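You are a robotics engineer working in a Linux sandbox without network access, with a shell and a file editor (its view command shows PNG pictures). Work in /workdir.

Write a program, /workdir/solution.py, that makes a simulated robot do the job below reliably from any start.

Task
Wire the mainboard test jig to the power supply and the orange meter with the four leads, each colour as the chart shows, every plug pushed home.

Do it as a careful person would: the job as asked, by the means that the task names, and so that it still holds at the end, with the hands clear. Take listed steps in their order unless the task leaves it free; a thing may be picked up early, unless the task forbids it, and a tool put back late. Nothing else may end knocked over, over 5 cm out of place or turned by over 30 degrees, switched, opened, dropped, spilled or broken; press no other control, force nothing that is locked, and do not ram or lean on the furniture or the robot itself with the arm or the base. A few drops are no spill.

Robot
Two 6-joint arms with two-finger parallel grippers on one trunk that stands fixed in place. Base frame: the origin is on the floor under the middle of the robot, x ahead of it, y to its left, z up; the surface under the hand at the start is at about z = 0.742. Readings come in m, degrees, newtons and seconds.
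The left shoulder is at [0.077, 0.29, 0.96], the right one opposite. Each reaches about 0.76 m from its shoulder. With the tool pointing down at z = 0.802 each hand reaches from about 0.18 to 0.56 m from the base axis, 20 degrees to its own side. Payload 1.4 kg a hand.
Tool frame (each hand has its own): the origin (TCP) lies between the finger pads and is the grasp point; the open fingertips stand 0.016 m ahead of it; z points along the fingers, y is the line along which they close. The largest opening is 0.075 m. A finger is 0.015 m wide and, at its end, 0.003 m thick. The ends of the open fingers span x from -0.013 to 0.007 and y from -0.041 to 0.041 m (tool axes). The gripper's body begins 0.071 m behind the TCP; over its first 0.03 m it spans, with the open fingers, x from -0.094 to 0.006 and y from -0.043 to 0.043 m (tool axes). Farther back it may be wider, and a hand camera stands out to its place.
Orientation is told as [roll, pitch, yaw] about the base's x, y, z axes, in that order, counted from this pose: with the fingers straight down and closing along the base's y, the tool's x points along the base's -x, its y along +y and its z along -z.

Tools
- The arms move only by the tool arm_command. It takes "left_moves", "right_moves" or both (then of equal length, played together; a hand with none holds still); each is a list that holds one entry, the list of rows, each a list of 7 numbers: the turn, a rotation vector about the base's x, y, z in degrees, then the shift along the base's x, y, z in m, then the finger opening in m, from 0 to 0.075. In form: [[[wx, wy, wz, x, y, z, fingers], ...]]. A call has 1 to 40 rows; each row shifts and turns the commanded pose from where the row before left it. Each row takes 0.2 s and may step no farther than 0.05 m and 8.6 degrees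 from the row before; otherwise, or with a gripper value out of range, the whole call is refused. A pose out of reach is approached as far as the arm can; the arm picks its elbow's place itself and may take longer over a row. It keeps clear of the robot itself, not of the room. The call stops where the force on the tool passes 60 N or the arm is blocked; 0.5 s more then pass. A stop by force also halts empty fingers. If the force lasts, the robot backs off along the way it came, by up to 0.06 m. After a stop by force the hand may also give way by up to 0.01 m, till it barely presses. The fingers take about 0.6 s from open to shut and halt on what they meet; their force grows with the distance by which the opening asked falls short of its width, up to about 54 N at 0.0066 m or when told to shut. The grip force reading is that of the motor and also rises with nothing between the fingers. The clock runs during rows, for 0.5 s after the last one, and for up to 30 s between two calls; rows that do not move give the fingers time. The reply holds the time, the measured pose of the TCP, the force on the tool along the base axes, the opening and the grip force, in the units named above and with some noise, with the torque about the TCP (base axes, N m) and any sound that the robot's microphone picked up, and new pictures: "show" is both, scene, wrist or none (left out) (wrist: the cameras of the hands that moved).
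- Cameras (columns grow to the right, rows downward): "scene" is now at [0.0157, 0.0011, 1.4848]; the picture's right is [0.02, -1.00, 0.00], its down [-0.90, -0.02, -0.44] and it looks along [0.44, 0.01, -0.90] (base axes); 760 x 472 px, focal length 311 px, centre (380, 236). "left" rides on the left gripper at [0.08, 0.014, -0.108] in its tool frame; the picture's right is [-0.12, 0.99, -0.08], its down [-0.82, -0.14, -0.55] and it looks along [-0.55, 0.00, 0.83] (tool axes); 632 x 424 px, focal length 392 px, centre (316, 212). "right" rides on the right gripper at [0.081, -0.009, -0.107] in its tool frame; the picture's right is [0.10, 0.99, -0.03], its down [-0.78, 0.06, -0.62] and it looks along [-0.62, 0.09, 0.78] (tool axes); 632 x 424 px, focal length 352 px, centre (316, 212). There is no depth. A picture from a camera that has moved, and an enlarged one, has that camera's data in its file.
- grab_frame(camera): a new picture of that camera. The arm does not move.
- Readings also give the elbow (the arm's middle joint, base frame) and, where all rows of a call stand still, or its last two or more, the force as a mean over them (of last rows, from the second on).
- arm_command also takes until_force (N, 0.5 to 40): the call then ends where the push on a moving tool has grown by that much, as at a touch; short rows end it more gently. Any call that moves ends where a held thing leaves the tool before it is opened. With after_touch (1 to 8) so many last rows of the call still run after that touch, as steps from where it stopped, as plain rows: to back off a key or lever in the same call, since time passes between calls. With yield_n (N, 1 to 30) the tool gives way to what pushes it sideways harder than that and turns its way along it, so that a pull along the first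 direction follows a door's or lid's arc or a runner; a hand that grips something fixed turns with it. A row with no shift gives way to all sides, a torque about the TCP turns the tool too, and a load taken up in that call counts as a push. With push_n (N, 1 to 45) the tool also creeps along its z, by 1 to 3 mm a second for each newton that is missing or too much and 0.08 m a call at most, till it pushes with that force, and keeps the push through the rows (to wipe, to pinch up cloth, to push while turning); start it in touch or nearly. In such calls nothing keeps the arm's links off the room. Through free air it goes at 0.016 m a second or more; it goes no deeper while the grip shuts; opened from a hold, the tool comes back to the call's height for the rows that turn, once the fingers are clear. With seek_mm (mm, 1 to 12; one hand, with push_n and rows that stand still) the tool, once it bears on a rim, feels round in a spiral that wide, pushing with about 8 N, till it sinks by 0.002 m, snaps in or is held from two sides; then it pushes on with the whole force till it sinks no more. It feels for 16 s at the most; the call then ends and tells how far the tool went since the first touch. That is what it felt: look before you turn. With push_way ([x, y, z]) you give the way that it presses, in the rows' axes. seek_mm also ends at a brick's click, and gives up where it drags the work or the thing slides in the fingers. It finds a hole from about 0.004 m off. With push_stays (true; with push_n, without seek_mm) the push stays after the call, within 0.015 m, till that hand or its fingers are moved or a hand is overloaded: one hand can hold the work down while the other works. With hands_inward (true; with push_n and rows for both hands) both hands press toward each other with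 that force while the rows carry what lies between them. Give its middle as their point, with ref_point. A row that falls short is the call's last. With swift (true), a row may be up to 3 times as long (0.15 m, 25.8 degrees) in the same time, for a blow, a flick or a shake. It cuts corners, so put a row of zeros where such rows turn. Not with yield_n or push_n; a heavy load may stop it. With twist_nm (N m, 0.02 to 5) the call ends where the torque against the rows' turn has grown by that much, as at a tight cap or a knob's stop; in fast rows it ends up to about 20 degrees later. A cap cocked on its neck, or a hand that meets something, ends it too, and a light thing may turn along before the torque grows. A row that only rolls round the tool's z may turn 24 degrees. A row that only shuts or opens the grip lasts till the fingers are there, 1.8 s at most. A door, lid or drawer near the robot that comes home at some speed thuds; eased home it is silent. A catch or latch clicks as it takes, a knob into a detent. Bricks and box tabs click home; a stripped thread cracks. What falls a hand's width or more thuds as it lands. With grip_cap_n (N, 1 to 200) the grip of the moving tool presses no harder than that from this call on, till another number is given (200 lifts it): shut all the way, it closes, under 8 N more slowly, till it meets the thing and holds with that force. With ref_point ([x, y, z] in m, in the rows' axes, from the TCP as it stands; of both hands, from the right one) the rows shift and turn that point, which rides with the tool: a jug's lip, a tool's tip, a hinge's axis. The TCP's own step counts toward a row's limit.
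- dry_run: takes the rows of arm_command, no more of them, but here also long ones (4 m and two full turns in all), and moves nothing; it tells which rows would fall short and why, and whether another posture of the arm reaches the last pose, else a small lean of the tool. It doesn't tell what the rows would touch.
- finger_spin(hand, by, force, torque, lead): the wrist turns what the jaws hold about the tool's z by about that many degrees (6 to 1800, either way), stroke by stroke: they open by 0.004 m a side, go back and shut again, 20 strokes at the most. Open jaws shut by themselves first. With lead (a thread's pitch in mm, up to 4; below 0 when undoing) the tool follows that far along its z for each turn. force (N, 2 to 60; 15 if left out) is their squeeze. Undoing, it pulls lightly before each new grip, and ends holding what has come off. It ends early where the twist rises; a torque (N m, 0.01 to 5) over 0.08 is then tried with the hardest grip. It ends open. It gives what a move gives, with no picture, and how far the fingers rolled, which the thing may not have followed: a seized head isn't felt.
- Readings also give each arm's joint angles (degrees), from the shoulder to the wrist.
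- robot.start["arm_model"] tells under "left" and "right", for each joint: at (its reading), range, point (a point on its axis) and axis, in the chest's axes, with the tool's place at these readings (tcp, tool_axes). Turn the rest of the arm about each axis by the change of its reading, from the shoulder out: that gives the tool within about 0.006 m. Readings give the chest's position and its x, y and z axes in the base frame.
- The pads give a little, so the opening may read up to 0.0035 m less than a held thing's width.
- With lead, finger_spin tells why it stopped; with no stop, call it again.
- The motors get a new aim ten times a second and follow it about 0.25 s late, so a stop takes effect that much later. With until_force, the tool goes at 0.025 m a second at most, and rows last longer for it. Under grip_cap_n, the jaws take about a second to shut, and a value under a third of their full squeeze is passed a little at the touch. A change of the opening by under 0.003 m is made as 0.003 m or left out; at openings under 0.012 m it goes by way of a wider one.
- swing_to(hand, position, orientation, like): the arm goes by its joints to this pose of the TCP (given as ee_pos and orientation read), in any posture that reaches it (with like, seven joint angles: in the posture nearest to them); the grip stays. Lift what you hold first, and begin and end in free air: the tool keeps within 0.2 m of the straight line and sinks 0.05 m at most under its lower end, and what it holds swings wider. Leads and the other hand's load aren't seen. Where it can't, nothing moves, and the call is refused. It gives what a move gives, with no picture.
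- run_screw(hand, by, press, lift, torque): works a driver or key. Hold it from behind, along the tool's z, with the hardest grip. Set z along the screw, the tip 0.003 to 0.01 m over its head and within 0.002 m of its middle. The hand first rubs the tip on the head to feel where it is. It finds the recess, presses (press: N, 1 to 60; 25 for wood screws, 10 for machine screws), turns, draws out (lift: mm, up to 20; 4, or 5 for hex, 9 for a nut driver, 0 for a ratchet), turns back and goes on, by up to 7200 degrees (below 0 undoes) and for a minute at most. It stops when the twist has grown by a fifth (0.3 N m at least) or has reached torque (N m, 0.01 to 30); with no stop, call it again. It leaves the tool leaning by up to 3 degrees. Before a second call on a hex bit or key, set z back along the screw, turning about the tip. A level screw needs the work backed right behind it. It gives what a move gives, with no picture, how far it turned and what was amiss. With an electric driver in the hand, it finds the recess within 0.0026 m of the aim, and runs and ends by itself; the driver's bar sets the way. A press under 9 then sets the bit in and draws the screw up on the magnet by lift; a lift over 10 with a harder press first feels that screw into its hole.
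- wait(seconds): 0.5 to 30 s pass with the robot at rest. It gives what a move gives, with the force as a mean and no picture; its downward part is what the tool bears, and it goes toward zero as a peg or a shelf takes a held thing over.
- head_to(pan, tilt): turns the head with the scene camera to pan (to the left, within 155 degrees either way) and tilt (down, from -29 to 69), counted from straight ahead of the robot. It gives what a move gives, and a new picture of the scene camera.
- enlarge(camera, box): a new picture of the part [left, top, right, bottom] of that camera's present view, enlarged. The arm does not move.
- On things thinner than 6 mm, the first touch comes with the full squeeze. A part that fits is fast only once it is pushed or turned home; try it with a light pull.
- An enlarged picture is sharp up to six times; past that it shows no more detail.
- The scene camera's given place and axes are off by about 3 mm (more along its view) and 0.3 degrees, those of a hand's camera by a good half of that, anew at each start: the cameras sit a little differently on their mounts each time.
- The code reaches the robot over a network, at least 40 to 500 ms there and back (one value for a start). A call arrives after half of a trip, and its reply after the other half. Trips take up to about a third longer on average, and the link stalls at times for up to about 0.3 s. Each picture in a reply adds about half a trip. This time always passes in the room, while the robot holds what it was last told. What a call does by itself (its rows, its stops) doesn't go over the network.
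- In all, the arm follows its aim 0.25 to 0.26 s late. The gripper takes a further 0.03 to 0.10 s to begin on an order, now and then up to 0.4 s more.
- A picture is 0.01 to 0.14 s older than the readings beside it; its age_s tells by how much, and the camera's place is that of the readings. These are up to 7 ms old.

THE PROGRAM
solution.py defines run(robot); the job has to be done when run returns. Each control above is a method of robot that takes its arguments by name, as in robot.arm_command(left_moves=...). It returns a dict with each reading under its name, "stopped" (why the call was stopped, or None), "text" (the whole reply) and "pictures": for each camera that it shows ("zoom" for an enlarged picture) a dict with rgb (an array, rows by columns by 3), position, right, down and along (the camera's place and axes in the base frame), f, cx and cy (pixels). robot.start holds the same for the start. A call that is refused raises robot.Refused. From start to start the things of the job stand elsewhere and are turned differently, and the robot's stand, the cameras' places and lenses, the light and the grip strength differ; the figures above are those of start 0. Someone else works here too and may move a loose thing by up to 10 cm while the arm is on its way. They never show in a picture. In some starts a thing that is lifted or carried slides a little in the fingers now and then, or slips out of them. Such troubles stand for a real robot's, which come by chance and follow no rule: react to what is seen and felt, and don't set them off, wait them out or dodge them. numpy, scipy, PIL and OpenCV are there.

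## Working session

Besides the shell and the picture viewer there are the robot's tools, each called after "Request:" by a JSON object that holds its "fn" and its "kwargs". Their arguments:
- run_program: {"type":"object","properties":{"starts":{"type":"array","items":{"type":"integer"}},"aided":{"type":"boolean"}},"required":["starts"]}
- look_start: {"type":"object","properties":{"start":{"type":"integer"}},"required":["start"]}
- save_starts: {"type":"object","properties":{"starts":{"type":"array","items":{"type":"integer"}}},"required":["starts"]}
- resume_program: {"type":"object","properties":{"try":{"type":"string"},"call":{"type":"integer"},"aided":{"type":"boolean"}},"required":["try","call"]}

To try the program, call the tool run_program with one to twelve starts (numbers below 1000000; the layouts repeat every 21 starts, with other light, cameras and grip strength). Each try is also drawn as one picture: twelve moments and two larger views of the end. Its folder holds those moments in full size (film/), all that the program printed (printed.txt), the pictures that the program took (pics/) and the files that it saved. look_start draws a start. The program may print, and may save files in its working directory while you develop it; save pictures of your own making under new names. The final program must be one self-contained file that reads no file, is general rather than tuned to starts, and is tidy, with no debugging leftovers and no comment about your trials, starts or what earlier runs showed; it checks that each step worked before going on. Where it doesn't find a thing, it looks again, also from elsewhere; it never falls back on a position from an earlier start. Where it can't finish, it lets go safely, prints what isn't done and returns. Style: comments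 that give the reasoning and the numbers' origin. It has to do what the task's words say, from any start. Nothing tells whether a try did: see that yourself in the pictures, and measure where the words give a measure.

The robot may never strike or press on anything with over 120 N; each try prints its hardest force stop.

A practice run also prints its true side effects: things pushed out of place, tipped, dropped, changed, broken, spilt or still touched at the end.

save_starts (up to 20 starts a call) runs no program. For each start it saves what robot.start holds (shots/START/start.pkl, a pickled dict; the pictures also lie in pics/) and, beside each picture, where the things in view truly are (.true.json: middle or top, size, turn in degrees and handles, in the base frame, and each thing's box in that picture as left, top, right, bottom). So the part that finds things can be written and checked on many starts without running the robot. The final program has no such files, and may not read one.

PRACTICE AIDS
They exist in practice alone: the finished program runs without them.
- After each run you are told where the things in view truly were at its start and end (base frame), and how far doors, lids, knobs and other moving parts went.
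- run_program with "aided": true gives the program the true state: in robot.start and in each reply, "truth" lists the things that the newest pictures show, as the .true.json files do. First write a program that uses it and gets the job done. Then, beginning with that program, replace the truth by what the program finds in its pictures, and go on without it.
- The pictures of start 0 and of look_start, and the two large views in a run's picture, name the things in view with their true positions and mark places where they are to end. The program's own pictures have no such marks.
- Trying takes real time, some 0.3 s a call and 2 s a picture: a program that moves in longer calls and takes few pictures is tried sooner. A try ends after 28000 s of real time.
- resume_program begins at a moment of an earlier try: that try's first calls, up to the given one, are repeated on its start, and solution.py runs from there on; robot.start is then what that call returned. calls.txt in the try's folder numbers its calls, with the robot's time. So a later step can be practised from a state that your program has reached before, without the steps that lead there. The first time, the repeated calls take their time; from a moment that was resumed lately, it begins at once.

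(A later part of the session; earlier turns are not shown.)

```bash
cd /workdir && cat src/i_skill.py
```

```text
# ---------------------------------------------------------------- handling

# The finger openings that go with a good grip. A plug is square, and may be caught by its faces or by its edges.
PLUG_READS, CABLE_READS = (9 * MM, 17.5 * MM), (0.4 * MM, 5 * MM)
BEND = 0.55     # mm per N by which the fingers stay behind where the motors read them when they press sideways
INWARD = np.array([1.0, 0, 0])
TOUCH = 2.5 * INWARD        # half of what makes the supply slide


def descend(pilot, grasp, lowest):
    """Lower the hand to a height over the grasp, or until it is held up; returns the height that it has come to."""
    arm = pilot.arm
    pilot.hop(arm.reach(grasp.moved(HOVER * UP)))
    arm.approach([grasp.moved(height * MM * UP) for height in (42, 30, 21, 15)])
    height = np.inf
    for aim in np.arange(11 * MM, lowest - MM, -3 * MM):
        arm.press([grasp.moved(aim * UP)])
        before, height = height, (arm.frame().origin - grasp.origin)[2]
        # Higher up than the bench can be, a hand that only lags is more likely held by a joint's friction.
        if height > aim + 2 * MM and (height < 4 * MM or before - height < MM):
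            break
    print('  touch', round(aim * 1e3), ((arm.frame().origin - grasp.origin) * 1e3).round(1), arm.read('wrist_force'))
    arm.press([grasp.moved((height - MM) * UP)])
    return height


def pick(pilot, plug, hold, widths):
    """Take a lead with that hold. The fingertips are set on the bench, which fixes the height of the grip."""
    arm, grasp = pilot.arm, Frame.level(plug.middle, plug.azimuth) @ hold
    arm.opening = JAW_GAP
    if descend(pilot, grasp, -4 * MM) < 7 * MM:     # they may stand on a cable, but on nothing thicker
        pilot.hold = hold
        arm.grip(0)
    width = arm.read('grip_width')
    print('  grip', width, ((arm.frame().origin - grasp.origin) * 1e3).round(1), arm.read('wrist_force'))
    with_cable = width > 13 * MM and pilot.bench.crowding(plug.colour, plug.middle, plug.azimuth, PLUG_WIDTH) > 8
    if with_cable or not widths[0] < width < widths[1]:
        arm.grip(JAW_GAP)
        pilot.hold = None
    arm.press([grasp.moved(share * HOVER * UP) for share in (0.3, 0.6, 1)])
    if not pilot.hold:
        raise Failed(f'the fingers stayed {width / MM:.1f} mm apart and did not get the {plug.colour} lead')


def lay_down(pilot, place):
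    """Lay the held plug on the bench in the pose `place`."""
    grasp = place @ pilot.hold
    descend(pilot, grasp, 2 * MM)
    pilot.arm.grip(JAW_GAP)
    pilot.hold = None
    pilot.arm.press([grasp.moved(share * HOVER * UP) for share in (0.3, 0.6, 1)])


def dangle(pilot, top):
    """Hold the lead so that its cable hangs down from that point, or as near to it as the arm can."""
    arm, random, count = pilot.arm, pilot.random, 6000
    misses = random.normal(0, 1, (count, 3)) * random.uniform(0, 0.3, (count, 1)) ** 2
    tool = pilot.postures(top + misses, [30, -50, -110], [170, 50, 110])
    bend = apply(tool, pilot.hold.local([-0.055, 0, 0]))        # the cable turns down this far behind the held plug
    q = arm.solve(tool, top + misses - bend)
    # With the fingers raised, the cable would fall back over the hand.
    cost = 30 * norm(misses) + 15 * bend[:, 2] + 2 * np.maximum(tool[:, 2, 2], 0) + 0.5 * norm((q - arm.q)[:, 3:])
    cost += 200 * np.maximum(0.03 - pilot.room(q, PLUG_WIDTH), 0)
    best = cost.argmin()
    print('  dangle', pilot.bench.frame.local(top).round(2), misses[best].round(2), bend[best].round(2), np.degrees(q[best]).round(), tool[best, 2, 2].round(2))
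    pilot.go(q[best])


def shove(pilots, spots, free=1):
    """Lead the shut fingertips along a level line of points, the first `free` of which are to touch no device.

    The hand leans as there is the most room. False if no arm can do it."""
    for pilot in pilots:
        arm, tools = pilot.arm, pilot.postures(np.tile(spots[0], (2000, 1)), [130, -35, -110], [220, 35, 110])
        room = np.where(arm.slack(arm.solve(tools, spots[-1] - tools @ FINGERTIPS)) > 5 * DEG, 1.0, -1)
        for spot in [spots[0] + HOVER * UP, *spots[:free]]:
            tools, room = tools[room > 0], room[room > 0]
            if len(tools):
                room = np.minimum(room, pilot.room(arm.solve(tools, spot - tools @ FINGERTIPS), 0))
        if np.any(room > 0):
            poses = [Frame(spot - tools[room.argmax()] @ FINGERTIPS, tools[room.argmax()]) for spot in spots]
            arm.opening = 0
            pilot.hop(arm.reach(poses[0].moved(HOVER * UP)))
            arm.approach([poses[0].moved(share * HOVER * UP) for share in (0.6, 0.35, 0.2)])
            halfway = poses[len(poses) // 2]
            arm.press(poses + [halfway, halfway.moved(HOVER * UP)])
            return True
    return False


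def turn_supply(pilots, angle):
    """Turn the supply about its rear by pushing the top of its side, near the front."""
    bench = pilots[0].bench
    width, _, height = bench.scale * SUPPLY_SIZE
    # Under the 4 N that it takes, the fingertips stay 0.02 m behind their aim.
    pushes = np.linspace(-0.02, 0.02 + (SUPPLY_PIVOT[1] - 0.02) * abs(angle), 8)
    if not shove(pilots, [bench.supply.world([np.sign(angle) * (push - width / 2), 0.02, height - 0.02])
                          for push in pushes]):
        raise Failed('neither arm can turn the supply')


def rake(pilots, plug):
    """Draw a plug out into the open by its sleeve, body or pin: shut fingers get in where open ones do not."""
    bench, random = pilots[0].bench, pilots[0].random
    lines = [plug.middle + along * MM * heading(plug.azimuth) - 2 * MM * UP +
             np.outer(np.linspace(-gap * MM, 0.09, 8), heading(plug.azimuth + way * DEG))
             for along, gap in ((-22, 12), (0, 16), (22, 12)) for way in (-120, -90, -60, 60, 90, 120)]
    lines.sort(key=lambda line: -bench.free_ground(plug.colour, line).sum() * random.uniform(0.7, 1))
    if not any(shove(pilots, line) for line in lines[:9]):
        raise Failed(f'no way was found to get at the {plug.colour} plug')


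def wipe_off(pilots, point, azimuth):
    """Push a cable sideways off a panel, and as nearly as may be toward the mat's middle, which gives it slack."""
    ways = heading(azimuth + np.array([-135, -110, -90, -70, -45, 45, 70, 90, 110, 135]) * DEG)
    ways = ways[np.argsort(ways @ (point - pilots[0].bench.frame.world([0, -0.15, 0])))]
    if not any(shove(pilots, point - 2 * MM * UP + np.outer(np.linspace(-0.012, length, 8), way), free=8)
               for length in (0.07, 0.025) for way in ways):
        raise Failed('the cable that lies across it is out of reach')


def hold_down_supply(pilot):
    """Bear down on the supply's top with the shut fingertips, which more than doubles what it takes to slide it.

    Returns the hand's pose, or None if it cannot get there."""
    arm, bench = pilot.arm, pilot.bench
    _, depth, height = bench.scale * SUPPLY_SIZE
    spots = bench.supply.world(pilot.random.uniform([-0.03, 0.05, height], [0.03, depth - 0.02, height], (3000, 3)))
    tools = pilot.postures(spots, [120, -35, -110], [220, 35, 110])
    low, high = [arm.solve(tools, spots + rise * UP - tools @ FINGERTIPS) for rise in (0.015, HOVER)]
    # The robot keeps the arms' aims apart, and that of a pushing hand lies about 0.04 m beyond it.
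    gap = pilot.gap_to_mate(*pilot.spheres(low, 0)) - 0.04
    gap[np.minimum(pilot.room(low, 0), pilot.room(high, 0)) < 0.01] = -1
    best = np.argmin(tools[:, 2, 2] - 20 * np.minimum(gap, 0.06))       # upright, if there is room
    print('    gap', gap[best], tools[best, 2, 2], np.degrees(low[best]).round(), bench.supply.local(spots[best]))
    if gap[best] < 0:
        return None
    pose = Frame(spots[best] - tools[best] @ FINGERTIPS, tools[best])
    arm.opening = 0
    try:
        pilot.go(arm.reach(pose.moved(HOVER * UP)))
        arm.approach([pose.moved(share * HOVER * UP) for share in (0.6, 0.35, 0.2)])
        arm.press([pose])
        arm.press([pose], bench.supply.axes @ [0, -5, -25], FINGERTIPS)
    except Failed as trouble:
        print(f'The supply cannot be held down: {trouble}.')
        return None
    return pose


def sight_socket(insertion, name):
    """The socket's hole as the hand camera sees it, from a pose as near to the insertion's as shows it well."""
    pilot = insertion.pilot
    arm, bench, socket = pilot.arm, pilot.bench, pilot.bench.sockets[name]
    turns = pilot.random.normal(0, 1, (3000, 3)) * pilot.random.uniform(0, 0.9, (3000, 1))
    tool = Rotation.from_rotvec(turns).as_matrix() @ (insertion.pin @ insertion.hold).axes
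    # 21 degrees off the tool's axis and 8 to one side, the view passes both the picture's edge and the held plug.
    aside = pilot.random.choice([-8, 8], len(tool)) * DEG
    sight = turn([0, 1, 0], -21 * DEG) @ turn([1, 0, 0], aside) @ UP
    distance = pilot.random.uniform(0.16, 0.26, len(tool))
    q = arm.solve(tool, socket.panel.origin - apply(tool, arm.mount.origin * [1, 0, 1] + distance[:, None] * sight))
    squareness = -apply(tool, sight) @ socket.panel.axes[:, 2]
    cost = norm(turns) + 2 * distance + 10 * np.maximum(0.45 - squareness, 0) - 0.5 * squareness
    cost += 100 * np.maximum(0.012 - pilot.room(q, PLUG_WIDTH), 0)
    patch = Patch(socket.panel, (-0.02, 0.02), (-0.02, 0.02), 0.4 * MM)
    for _ in range(2):
        best = cost.argmin()
        pilot.go(q[best])
        views = arm.look(socket.panel.origin, 1200)
        for ring in find_rings(views, patch, bench.scale * RING_RADIUS):
            miss, ray = ring.point - socket.panel.origin, unit(ring.point - views[0].frame.origin)
            print('  ring', ring.colour, round(ring.score, 2), (miss * 1e3).round(1), ((miss - ray * (miss @ ray)) * 1e3).round(1))
            if ring.colour == socket.colour and ring.score > 0.45 and norm(miss) < 12 * MM:
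                return ring.point - ray * (miss @ ray)      # along the ray the picture tells nothing
        cost[aside == aside[best]] += 1
    return None


class Pin:
    """The pin of a held plug at its socket.

    Its tip's place is counted in mm from the hole as seen: inward, across the fingers, and the way the fingers point."""

    def __init__(self, insertion, hole, leeway):
        self.pilot, self.arm = insertion.pilot, insertion.pilot.arm
        self.tip = insertion.hold.local([self.pilot.bench.scale * (PLUG_LENGTH / 2 + PIN_LENGTH), 0, 0])
        self.tool = (insertion.pin @ insertion.hold).axes
        inward = insertion.pin.axes[:, 0]
        across = unit(np.cross(self.tool[:, 2], inward))
        self.hole = Frame(hole, np.transpose([inward, across, np.cross(inward, across)]))
        self.down = -UP @ self.hole.axes * (1 - INWARD)     # across the pin, so zero for an upright one
        self.snaps, self.surface = self.arm.link.snaps, 0
        self.expected = (-leeway, 12)       # where the panel may be met; the arm bends, which makes it seem deeper
        self.deepest = PIN_LENGTH / MM + 3  # beyond this, the plug slips in the fingers or the device slides
        self.brace = None                   # the pose in which the other hand holds the device

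    def pose(self, place, roll=0):
        axes = turn(self.hole.axes[:, 0], roll * DEG) @ self.tool
        return Frame(self.hole.world(np.multiply(place, MM)) - axes @ self.tip, axes)

    def place(self):
        return self.hole.local(self.arm.frame().world(self.tip)) / MM

    def press(self, place, force=np.zeros(3), rolls=(0,)):
        self.arm.press([self.pose(place, roll) for roll in rolls], self.hole.axes @ force, self.tip)
        print('    press', np.round(place, 1), '%g' % round(force[0], 1), '%g' % round(norm(force[1:]), 1), self.place().round(1), (np.array(self.arm.read('wrist_force')) @ self.hole.axes).round(0))
        return self.place()

    def snapped(self):
        return self.arm.link.snaps > self.snaps

    def land(self, lane, along):
        """Set the tip on the panel, which is where it stays behind its aim and a light push gets it no farther.

        It comes from high enough up that the joints' friction, worth up to 8 mm, is all taken up on the way."""
        self.arm.press([self.pose([depth, lane, along]) for depth in (-24, -15)])
        self.arm.approach([self.pose([depth, lane, along]) for depth in (-12, -9, -6.5)])
        for depth in range(-4, 15, 2):
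            self.surface = self.press([depth, lane, along])[0]
            if depth > self.surface + 2.5 and self.press([self.surface, lane, along], TOUCH)[0] < self.surface + 1.5:
                break
        if not self.expected[0] < self.surface < min(self.expected[1], depth - 2.5):
            self.press([-24, lane, along])
            raise Failed('the pin did not meet the panel where it should, so the plug or the panel has shifted')
        self.expected = (self.surface - 4, self.surface + 4)

    def sweep(self, lane, along):
        """Slide the tip over the panel; True if it seems to be caught.

        The tip slides the way the fingers point, which drives a caught pin in rather than out."""
        self.land(lane, along)
        aim, place, trail = np.array([self.surface, lane, along]), self.place(), []
        while True:
            before, place = place, self.press(aim, TOUCH)
            lag = aim[2] - place[2]
            trail.append([place[0], lag])
            self.surface, drag = np.median(trail[:-2] or trail, axis=0)
            if (place[0] - self.surface > 1.5 and lag - drag > 2.5) or lag > 10:
                return True
            if place[2] - 0.6 * lag > 8:        # the arm bends, so the tip drags still farther behind than is read
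                return False
            steer = 0.25 * np.clip(place[2] - before[2], 0, 2) * (lane - place[1])
            aim[1:] = np.clip(aim[1] + steer, lane - 3, lane + 3), aim[2] + 2

    def twists(self, span):
        """Rolls (degrees) that turn the plug to and fro through that span, or as much of it as there is room for."""
        rolls = np.arange(-span, span + 1, 2)
        q = np.array([self.arm.reach(self.pose([12, 0, 0], roll)) for roll in rolls])
        room, middle = self.pilot.room(q, PLUG_WIDTH), len(rolls) // 2
        blocked = (room < min(room[middle] - 2 * MM, 0)) & (np.abs(rolls) > 6)
        free = sorted(rolls[~blocked & (blocked.cumsum() == blocked.cumsum()[middle])], key=abs)[:middle + 1]
        ends = [0, max(free), min(free), 0]
        return np.concatenate([np.linspace(a, b, 2 + abs(b - a) // 7)[1:] for a, b in zip(ends, ends[1:])])

    def push(self, span):
        """Push ever harder until the plug snaps or it is plain that it will not. True if the pin is in the hole.

        The socket's spring takes up to about 20 N, but the supply slides under 5. So a level pin also bears down,
        the more so if the supply gives way. Twisting takes away the friction that this causes in the socket."""
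        mouth = place = tip = self.place()
        down, fingers = self.down, self.tool[:, 2] @ self.hole.axes
        force, share, missed, rolls = 5, 0.8, False, self.twists(span)
        print('    rolls', rolls.min(), rolls.max())
        for count in range(60):
            load = force * INWARD + (2 if self.brace else min(share * force, 28)) * down
            gone = place - mouth
            try:
                place = self.press(mouth + gone * INWARD + (gone @ down) * down, load, rolls)
            except Failed as trouble:
                print(f'Easing off: {trouble}.')
                break
            before, tip = tip, place - BEND * (load - (load @ fingers) * fingers)
            depth, gain, drop = tip[0] - self.surface, tip[0] - before[0], (tip - mouth) @ down
            # The first 7 mm of a socket are free, and it keeps a level pin from dropping.
            missed = (count > 1 and place[0] - self.surface < 4.5) or (drop > 5 and depth < 7)
            felt = -self.hole.axes[:, 0] @ self.arm.read('wrist_force')
            if self.snapped() or missed or drop > 9 or depth > self.deepest or force > 32 or felt > 45:
                break
            if depth > 13 and gain > 1:         # deeper than where a plug snaps: the supply is sliding
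                share = min(share + 0.15, 1.4)
            force = max(5, force * np.interp(gain, [0, 2.5, 5], [1.25, 1, 0.9]))
        self.press(tip, 1.5 * INWARD)
        return not missed

    def steady_supply(self):
        """Have the other hand hold the supply if it can. If not, the supply may slide for a while and is drawn back."""
        self.draw_back()
        self.brace = hold_down_supply(self.pilot.mate)
        self.deepest = self.place()[0] - self.surface + 25
        print('    brace', bool(self.brace))

    def draw_back(self):
        """Bring the supply back by its plug if it has slid away. Lifting a little eases it and locks the pin."""
        if self.brace:
            self.pilot.mate.arm.press([self.brace, self.brace.moved(HOVER * UP)])
        place = self.place()
        slid = place[0] - self.surface - PIN_LENGTH / MM
        if slid > 15:
            for back in np.arange(0, slid + 8, 8):
                self.press(place - back * INWARD, -3 * self.down)
            for force in (6, 1.5):          # seat the plug again
                self.press(self.place(), force * (INWARD + self.down), self.twists(14))

    def regrip(self):
        """Let the plug straighten itself in case it is wedged, and take it farther back in case the fingers are
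        what has met the panel."""
        place = self.place()
        if norm(self.down) < 0.5:       # an upright plug that has not snapped is 12 mm deep at most
            place[0] = min(place[0], self.surface + 12)
        self.deepest = max(self.deepest, place[0] - self.surface + 7)
        self.arm.grip(self.arm.read('grip_width') + 8 * MM)
        self.tip = self.tip + 3 * MM * self.hole.axes[:, 0] @ self.tool
        self.press(place)
        if self.arm.grip(0) < PLUG_READS[0]:
            self.let_go()
            raise Failed('the plug fell out of the socket')

    def let_go(self):
        self.arm.grip(self.arm.read('grip_width') + 8 * MM)
        self.pilot.hold = None
        hand = self.arm.frame()
        path = self.arm.solve(hand.axes, hand.world(np.outer([5, 12, 20, 30, 45, 60, 80, 100], -MM * UP)))
        free = self.pilot.room(path, self.arm.opening) > -5 * MM
        self.arm.move(path[:2 + np.argmin(np.r_[free[2:], False])])

    def enter(self, twist):
        """Search lane by lane. Where it was only friction that caught the tip, it is set down again farther on."""
        for lane in (0, 2.2, -2.2, 4.4, -4.4):      # a hole catches from about 1.7 mm off
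            along, caught = -10, True
            while caught and along < 5:
                caught = self.sweep(lane, along)
                if self.snapped() or (caught and self.push(twist)):
                    return
                along = max(along + 2.5, self.place()[2] - 3)
                self.press([-24, *self.place()[1:]])
        raise Failed('the pin did not find the hole')

    def insert(self, twist):
        """True if the plug went home; False if it is left in the socket short of that."""
        self.pilot.hop(self.arm.reach(self.pose([-24, 0, -10])))
        try:
            self.enter(twist)
            level = norm(self.down) > 0.5
            for remedy in [self.steady_supply, self.regrip] * 2 if level else [self.regrip] * 2:
                if not self.snapped():
                    remedy()
                    if not self.push(40):
                        self.press([-24, *self.place()[1:]])
                        raise Failed('the pin came out of the hole again')
            self.draw_back()
        except Failed as trouble:
            # A plug that is in has to be left there: pulling at it would lift the meter out of its cradle.
            if not self.pilot.hold or self.place()[0] < self.surface + 5:
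                raise
            print(f'Leaving the plug as it is: {trouble}.')
        self.let_go()
        return self.snapped()
```

```bash
cd /workdir && cat src/j_job.py; cat mk.sh; cat dev/d6.py; cat dev/devlib.py
```

```text
# ---------------------------------------------------------------- the job


# `lifts` are the places over which a loose lead is to be held up. `options` are the good ways into the socket, and
# `insertion` is the one to take, or None if the plug is first to be laid ready for them.
Task = namedtuple('Task', 'cost name plug lifts options insertion')


class Job:
    def __init__(self, robot):
        self.link = Link(robot)
        self.bench = Bench(self.link)
        self.pilots = [Pilot(Arm(self.link, side), self.bench) for side in ('left', 'right')]
        self.pilots[0].mate, self.pilots[1].mate = self.pilots[::-1]
        self.random = np.random.default_rng(0)
        self.wiring, self.tries, self.wipes = {}, Counter(), Counter()
        self.failures = Counter()       # for each socket, how many of the latest tries in a row have gone wrong

    def look(self, points, focal, understand):
        """Take pictures of the points until they are understood, with the head turned another way each time."""
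        for pan in (0, 20, -20):
            try:
                return understand(self.bench.photograph(points, focal, pan))
            except Failed as trouble:
                print(f'Looking again: {trouble}.')
        raise Failed('the pictures could not be made sense of')

    def prepare(self):
        bench = self.bench
        for pilot in self.pilots:
            pilot.arm.move([Arm.PARK])
            calibrate_mount(pilot.arm)
        ahead = np.transpose(grid(np.arange(0.2, 0.76, 0.05), np.arange(-0.55, 0.56, 0.05), [bench.height]))
        self.look(ahead, 1150, bench.find_fixtures)
        self.wiring = self.look(bench.chart.points()[::50, ::50], 700, bench.read_chart)
        self.survey()
        calibrate(self.pilots, bench)
        self.look([bench.sockets[name].panel.origin for name in SOCKET_NAMES[3:]], 1150, bench.find_fixtures)
        self.survey()
        self.supply_at_first = bench.supply

    def survey(self):
        self.look(self.bench.ground().points()[::50, ::50], 1150, self.bench.survey)

    def partner(self, name):
        """The socket for the other end of the same lead."""
        return next(other for other in self.wiring if self.wiring[other] == self.wiring[name] and other != name)

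    def side(self, name):
        """-1 for a socket whose lead goes to the supply on the left, 1 if it goes to the meter on the right."""
        return -1 if 'supply' in name + self.partner(name) else 1

    def open_sockets(self):
        """The sockets whose turn it is. The jig is screwed down and comes first; the light meter comes last,
        when little is left to do that could pull at it. A socket that keeps failing is put off, then given up."""
        def rank(name):
            return self.tries[name] // 8, ['jig', 'supply', 'meter'].index(name.split()[0])

        names = [name for name in self.wiring if name not in self.bench.wired and self.tries[name] < 16]
        return [name for name in names if rank(name) == min(map(rank, names))]

    def trail(self, name):
        """Points from which a lead is to hang on its way to this socket, so that its lower plug comes to lie in the
        open on the lead's own side, with the cable straight and in front of the devices."""
        bench, colour = self.bench, self.wiring[name]
        places = self.random.uniform(MAT.low, MAT.high, (3000, 3)) * [1, 1, 0]
        spots = bench.frame.world(places[self.side(name) * places[:, 0] > 0.1])
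        front = pierce(bench.sockets[name].panel.world([0, -0.11, 0]), UP, bench.frame)
        free = bench.free_ground(colour, np.linspace(spots, (spots + front) / 2, 10))
        cost = 5 * np.maximum(0.06 - free[0], 0) + np.maximum(0.03 - free, 0).mean(0)
        cost += np.abs(norm(spots - front) - 0.28) - 0.3 * np.abs(bench.frame.local(spots)[:, 0])
        cost += 3 * np.maximum(0.14 - norm(spots - bench.supply.origin), 0)     # its tall case would bar the hand
        spot = spots[cost.argmin()]
        return [spot + along * (front - spot) + height * LEAD_LENGTH * UP
                for along, height in ((0, 1.1), (0.1, 0.78), (0.75, 0.45))]

    def resting_places(self, plug, options=(), avoid=()):
        """Poses on the mat round a plug, as middles and azimuths, and the cost of its lying there.

        A plug springs back by about 0.02 m and 25 degrees when it is let go. So it is not enough that one of
        the insertions can take it as it is laid: the poses round that one have to do too."""
        bench = self.bench
        x, _, z = bench.frame.local(plug.middle)
        starts = np.maximum(MAT.low[:2], [x - 0.3, -1]) + self.random.uniform(0, 0.025, 2)
        ranges = (np.arange(starts[0], min(x + 0.3, MAT.high[0]), 0.025), np.arange(starts[1], MAT.high[1], 0.025),
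                  plug.azimuth + np.arange(0, 360, 20) * DEG)
        xs, ys, azimuths = grid(*ranges)
        middles, ready = bench.frame.world(np.c_[xs, ys, z + 0 * xs]), np.zeros(len(xs), bool)
        for option in options:
            ready[~ready] = can_take(option.pilot, option.hold, middles[~ready], azimuths[~ready])
        costs = 60 * np.maximum(0.04 - bench.free_ground(plug.colour, middles), 0)
        costs += 100 * np.maximum(0.03 - bench.slack(plug.colour, middles), 0)
        for point in avoid:
            costs += 8 * np.maximum(0.035 - norm(middles - point), 0)
        # The wider blur leads toward good poses that one move does not reach.
        for weight, blur in ((6, [0.8, 0.8, 1.25]), (3, [4, 1, 3])):
            chance = ndimage.gaussian_filter(ready.reshape([len(values) for values in ranges]) * 1.0, blur,
                                             mode=['constant', 'constant', 'wrap'])
            costs += weight * (1 - chance.ravel())
        return middles, azimuths, costs

    @staticmethod
    def choose_place(pilot, hold, plug, places):
        """The cost and the pose of the best of the resting places in which this hold can lay the plug."""
        middles, azimuths, costs = places
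        # A plug that is led pin first draws its cable straight behind it, and then stays as it is laid.
        shifts = middles - plug.middle - 0.05 * heading(azimuths)
        costs = costs + 6 * norm(shifts) - 6 * np.minimum((shifts * heading(azimuths)).sum(1), 0)
        costs += 0.4 * wrapped(azimuths - plug.azimuth) ** 2
        for some in np.array_split(np.argsort(costs), 20)[:12]:
            some = some[can_take(pilot, hold, middles[some], azimuths[some])]
            if len(some):
                return costs[some[0]], Frame.level(middles[some[0]], azimuths[some[0]])
        return np.inf, None

    def grips(self, plug):
        """Ways to take hold of a lead's end, as (cost, the plug as if its cable were straight, how far behind it)."""
        bench, course = self.bench, self.bench.course(plug)
        grips = [(bench.crowding(plug.colour, plug.middle, plug.azimuth, PLUG_WIDTH) / 30, plug, 0)] if plug.score else []
        seen = sample(bench.maps[plug.colour], bench.ground().pixel(course))
        lengths = np.cumsum(norm(np.diff(course, axis=0)))
        for i in range(15, len(course) - 15, 8):
            back, azimuth = lengths[i], azimuth_of(course[i - 15] - course[i + 15])
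            if 0.035 < back < 0.19 and seen[i - 15:i + 15].mean() > 0.8:
                grips.append((1 + 15 * back + bench.crowding(plug.colour, course[i], azimuth, 4 * MM) / 30,
                              plug._replace(middle=course[i] + back * heading(azimuth), azimuth=azimuth), back))
        return grips

    def lay_ready(self, plug, options, whim):
        """Move a plug that cannot be taken for its socket as it lies, by its body or else by its cable."""
        ways = [(cost + 0.01 * abs(lean) + whim * self.random.random(), pilot, end, back,
                 hold_at(lean * DEG, camera_ahead, back, self.bench.scale * PLUG_WIDTH))
                for cost, end, back in self.grips(plug)
                for pilot, camera_ahead, lean in itertools.product(self.pilots, (True, False), (0, 25, -25))]
        # Beyond its first 0.16 m the cable will stay where it lies, and the plug should not be laid on it.
        places, plans = self.resting_places(plug, options, avoid=self.bench.course(plug)[200::10]), []
        for cost, pilot, end, back, hold in sorted(ways, key=lambda way: way[0]):
            if len(plans) < 8 and can_take(pilot, hold, end.middle, [end.azimuth])[0]:
                more, place = self.choose_place(pilot, hold, end, places)
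                plans.append((cost + more, pilot, end, back, hold, place))
        cost, pilot, end, back, hold, place = min(plans, key=lambda plan: plan[0], default=[None] * 6)
        if not place:
            print('  rake')
            return rake(self.pilots, plug)
        print('  stage', pilot.arm.side, round(cost, 2), round(back, 3), self.bench.frame.local([end.middle, place.origin])[:, :2].ravel().round(3), round(end.azimuth / DEG), round(azimuth_of(place.axes[:, 0]) / DEG))
        pick(pilot, end, hold, CABLE_READS if back else PLUG_READS)
        lay_down(pilot, place)

    def turn_to(self, colour):
        for pilot in self.pilots:
            pilot.colour = colour

    def options(self, name):
        """The good ways into a socket, the best first. Each failure makes the choice wider."""
        self.turn_to(self.wiring[name])
        toward = unit(self.bench.sockets[self.partner(name)].panel.origin - self.bench.sockets[name].panel.origin)
        options = sorted((option for pilot in self.pilots for option in insertions(pilot, name, toward)),
                         key=lambda option: option.cost)
        return [option for option in options if option.cost < options[0].cost + 1 + 0.3 * self.tries[name]]

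    def supply_turn(self, names):
        """By how much the supply has to be turned for a hand to get at these sockets. In all it stays within 22 degrees."""
        bench, supply, costs = self.bench, self.bench.supply, {}
        turned = azimuth_of(supply.axes[:, 0] @ self.supply_at_first.axes)
        for angle in np.array([0, -7, 7, -14, 14]) * DEG:
            if not costs or (costs[0] > 4 and abs(turned + angle) < 22 * DEG):
                bench.place_supply(supply @ Frame.level(SUPPLY_PIVOT, angle) @ Frame.level(-SUPPLY_PIVOT, 0))
                worst = max(min((option.cost for option in self.options(name)), default=20) for name in names)
                costs[angle] = worst + 2.5 * (angle != 0) + 4 * abs(angle)
        bench.place_supply(supply)
        return min(costs, key=costs.get)

    def tasks(self, name):
        """What could be done next for this socket, one task for each loose plug of its colour."""
        bench, colour, options = self.bench, self.wiring[name], self.options(name)
        trail = [] if bench.anchors(colour) else self.trail(name)
        for plug in bench.plugs:
            if plug.colour == colour and options:
                course, free = bench.course(plug), bench.uncovered(plug)
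                covered = 1 - len(free) / len(course)
                # Cables that lie on this one ride up on its far plug by a hand's length before they slide off,
                # and that should be well away from the bench's edge.
                x, y, _ = bench.frame.local(free[-1])
                top = bench.frame.world([x, np.clip(y, -0.14, -0.1), LEAD_LENGTH + 0.07 + 0.18 * (covered > 0)])
                lifts = trail and [top, *trail]
                crowding = bench.crowding(colour, plug.middle, plug.azimuth, PLUG_WIDTH)
                # Of two sockets, the one goes first that the other's lead will arch over.
                cost = (covered > 0) + 4 * covered + min(crowding / 30, 3) + 0.5 * self.tries[name]
                cost += {'jig GND': 1, 'jig REF': 1, 'meter V': 3}.get(name, 0)
                # A plug in front of the supply goes before another one is plugged in above it.
                cost -= 3 * ('supply' in name and norm(plug.middle - bench.supply.origin) < 0.08)
                print('   task', name, bench.frame.local(plug.middle)[:2].round(2), round(plug.azimuth / DEG), 'covered %.1f' % covered, 'crowd', crowding, round(cost, 1))
                # An arm that has to stretch beyond 0.5 m cannot hold a lead up as high as it should.
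                extras = np.array([option.cost + sum(10 * max(norm((spot - option.pilot.arm.foot)[:2]) - 0.5, 0)
                                                     for spot in lifts) for option in options])
                good = [option._replace(cost=extra) for option, extra in zip(options, extras - extras.min())
                        if extra < 2]
                # Where it has failed twice running, the plug had better lie somewhere else.
                yield Task(cost + (-1 if self.failures[name] % 3 == 2 else 2), name, plug, lifts, good, None)
                for option in good:
                    if (plug.score and crowding <= 20 + 10 * self.tries[name] and
                            can_take(option.pilot, option.hold, plug.middle, [plug.azimuth])[0]):
                        extra = self.random.uniform(0, 2) if self.failures[name] else option.cost
                        yield Task(cost + (option.cost + extra) / 2, name, plug, lifts, good, option)

    def work_on(self, task):
        """Plug the task's socket, or else lay its plug ready for that."""
        bench, name, insertion = self.bench, task.name, task.insertion
        self.turn_to(task.plug.colour)
        print(name, task.plug.colour, bench.frame.local(task.plug.middle)[:2].round(2), insertion and (insertion.pilot.arm.side, round(insertion.cost, 1), insertion.hold.axes[0].round(2)))
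        cable = 'supply' not in name and self.wipes[name] < 2 and bench.cable_over(name, task.plug.colour)
        if cable:       # what still seems to lie there after two wipes arches high above the socket
            self.wipes[name] += 1
            print('  wipe', cable)
            return wipe_off(self.pilots, *cable)
        if not insertion:
            return self.lay_ready(task.plug, task.options, whim=0.3 + min(self.failures[name], 3))
        pilot = insertion.pilot
        pick(pilot, task.plug, insertion.hold, PLUG_READS)
        # The leads lie woven together, and would hook into each other once both their ends were in. So a loose
        # one is peeled up, lifted free, and trailed down again on its own side on the way to the socket.
        for top in task.lifts:
            dangle(pilot, top)
        hole = sight_socket(insertion, name)
        if hole is None and 'supply' in name and self.tries[name] % 2:
            raise Failed('it was not seen where it had been')
        if pilot.arm.read('grip_width') < PLUG_READS[0]:
            raise Failed('the plug has slipped from the fingers')
        pin = Pin(insertion, bench.sockets[name].panel.origin if hole is None else hole, 5 + self.tries[name] / 3)
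        bench.snapped[name] = pin.insert(twist=40 if 'supply' in name else 14)
        bench.wired[name] = task.plug.colour

    def put_down(self, pilot):
        """Lay what the hand holds on free ground nearby."""
        if pilot.arm.grip(0) < CABLE_READS[0]:
            pilot.hold = None
            return
        held = pilot.arm.frame() @ pilot.hold.inverse()
        below = pierce(held.origin, UP, self.bench.ground().frame)
        plug = Plug(pilot.colour, below, azimuth_of(held.axes[:, 1]) - 90 * DEG, 1)
        _, place = self.choose_place(pilot, pilot.hold, plug, self.resting_places(plug))
        if not place:
            raise Failed(f'no place was found for the {pilot.colour} lead')
        lay_down(pilot, place)

    def clear_away(self):
        """Lay down whatever is held, and park. A hand that cannot lay its lead down lets go where it is."""
        for attempt, pilot in itertools.product(range(6), self.pilots):
            try:
                if pilot.hold and attempt < 3:
                    self.put_down(pilot)
                if pilot.arm.opening == 0:
                    pilot.arm.grip(JAW_GAP)
                pilot.hold = None
                if not pilot.parked():
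                    pilot.hop(Arm.PARK)
            except Failed as trouble:
                print(f'Clearing away: {trouble}.')

    def step(self):
        """Do the most promising thing for the sockets whose turn it is."""
        names = self.open_sockets()
        angle = 'supply' in names[0] and self.supply_turn(names)
        tasks = [] if angle else [task for name in names for task in self.tasks(name)]
        task = min(tasks, key=lambda task: task.cost, default=None)
        name = task.name if task else names[0]
        self.tries[name] += 1
        try:
            if angle:
                print('turning supply', angle / DEG)
                turn_supply(self.pilots, angle)
            elif task:
                self.work_on(task)
            else:
                raise Failed('neither arm reaches it')
            self.failures[name] = 0
        except Failed as trouble:
            self.failures[name] += 1
            print(f'{name}: {trouble}.')
        self.clear_away()
        self.survey()

    def report(self):
        doubts = [f'{name} has no plug' if name not in self.bench.wired else
                  f'the plug in {name} was not heard to snap home' if not self.bench.snapped[name] else
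                  f'the plug in {name} was not seen at the end' if name in self.bench.unseen else None
                  for name in self.wiring] or ['the chart was not read']
        print(f"Not done: {'; '.join(filter(None, doubts))}." if any(doubts) else 'All eight plugs are home.')


def run(robot):
    job = Job(robot)
    try:
        job.prepare()
        while job.open_sockets():
            job.step()
    except Failed as trouble:
        print(f'Giving up: {trouble}.')
    job.report()
cd /workdir; cat src/*.py dev/devlib.py dev/$1.py > solution.py; python3 -m pyflakes solution.py 2>/dev/null | head
RESUME=None
STEPS=40
def run(robot):
    global dangle
    rb=Rec(robot); d0=dangle; snaps=[0]
    def dangle(pilot,spot):
        d0(pilot,spot)
        if snaps[0]%4==0:
            r=rb.head_to(pan=0,tilt=45); im=r['pictures']['scene']['rgb']
            cv2.imwrite('hang_%d_%d.jpg'%(sum(job.tries.values()),snaps[0]%4),np.uint8(im)[...,::-1])
        snaps[0]+=1
    try:
        if RESUME:
            job=back(rb,RESUME[0]); rb.base=RESUME[1]
            for p in job.pilots:
                if len(p.arm.error)<24: p.arm.error=np.r_[p.arm.error,np.zeros(6)]; p.arm.limits[2,0]=18*DEG
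            for k in ('failures','wipes'):
                if not hasattr(job,k): setattr(job,k,Counter())
            job.pilots[0].mate, job.pilots[1].mate = job.pilots[::-1]
            if not hasattr(job.bench,'snapped'): job.bench.snapped=job.snapped
        else:
            job=Job(rb); job.prepare(); keep(rb,'s0',job)
        for i in range(STEPS):
            if not job.open_sockets(): break
            job.step(); keep(rb,'s%d'%sum(job.tries.values()),job)
            if job.bench.unseen: print('UNSEEN',job.bench.unseen)
        job.report()
    except Exception:
        import traceback; print(traceback.format_exc()[-900:])
    finally:
        rb.save(); print(' '*3000)

import pickle,time,sys,types
np.set_printoptions(precision=4,suppress=True,linewidth=250,legacy='1.25')
class Rec:
    def __init__(s,robot): s.r=robot; s.log=[('start',{},s.strip(robot.start))]; s.Refused=robot.Refused; s.start=robot.start; s.last=robot.start; s.base=0
    def strip(s,r):
        r=dict(r); r['pictures']={c:{k:v for k,v in p.items() if k!='rgb'} for c,p in r.get('pictures',{}).items()}; return r
    def __getattr__(s,n):
        if n.startswith('__'): raise AttributeError(n)
        def f(**k):
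            r=getattr(s.r,n)(**k); s.log.append((n,k,s.strip(r))); s.last=r
            if r.get('heard') or r.get('stopped'): print('  [%d] heard'%(len(s.log)-1+s.base),r.get('heard'),'stopped',r.get('stopped'))
            if 'out of reach' in r.get('text',''): print([l for l in r['text'].split(chr(10)) if 'reach' in l])
            return r
        return f
    def save(s): pickle.dump(s.log,open('log.pkl','wb'))
def _mod():
    m=types.ModuleType('solmod'); m.__dict__.update(globals()); m.__name__='solmod'; sys.modules['solmod']=m
    for v in list(globals().values()):
        if isinstance(v,type) and v.__module__==__name__: v.__module__='solmod'
    Link.__getstate__=lambda s:{'x':0}
def keep(rb,name,state):
    _mod(); pickle.dump(state,open(name+'.pkl','wb')); print('KEPT',name,'at call',len(rb.log)-1+rb.base,'t',round(rb.last.get('time',0)),'cpu',round(time.process_time()))
def back(rb,path):
    _mod(); st=pickle.load(open(path,'rb')); st.link.robot=rb; st.link.readings=rb.start; st.link.snaps=0; return st
def true_plug(rb,near,cam='scene'):
    T=[t for t in rb.last.get('truth',[]) if 'plug' in t['name']]
    return min(T,key=lambda t:norm(t['centre']-near)) if T else None
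def plug_of(b,col,i): return sorted([p for p in b.plugs if p.colour==col],key=lambda p:b.frame.local(p.middle)[0])[i]
def tp(rb,near,cam='scene'):
    r=rb.grab_frame(camera=cam); t=true_plug(rb,near)
    return t
```

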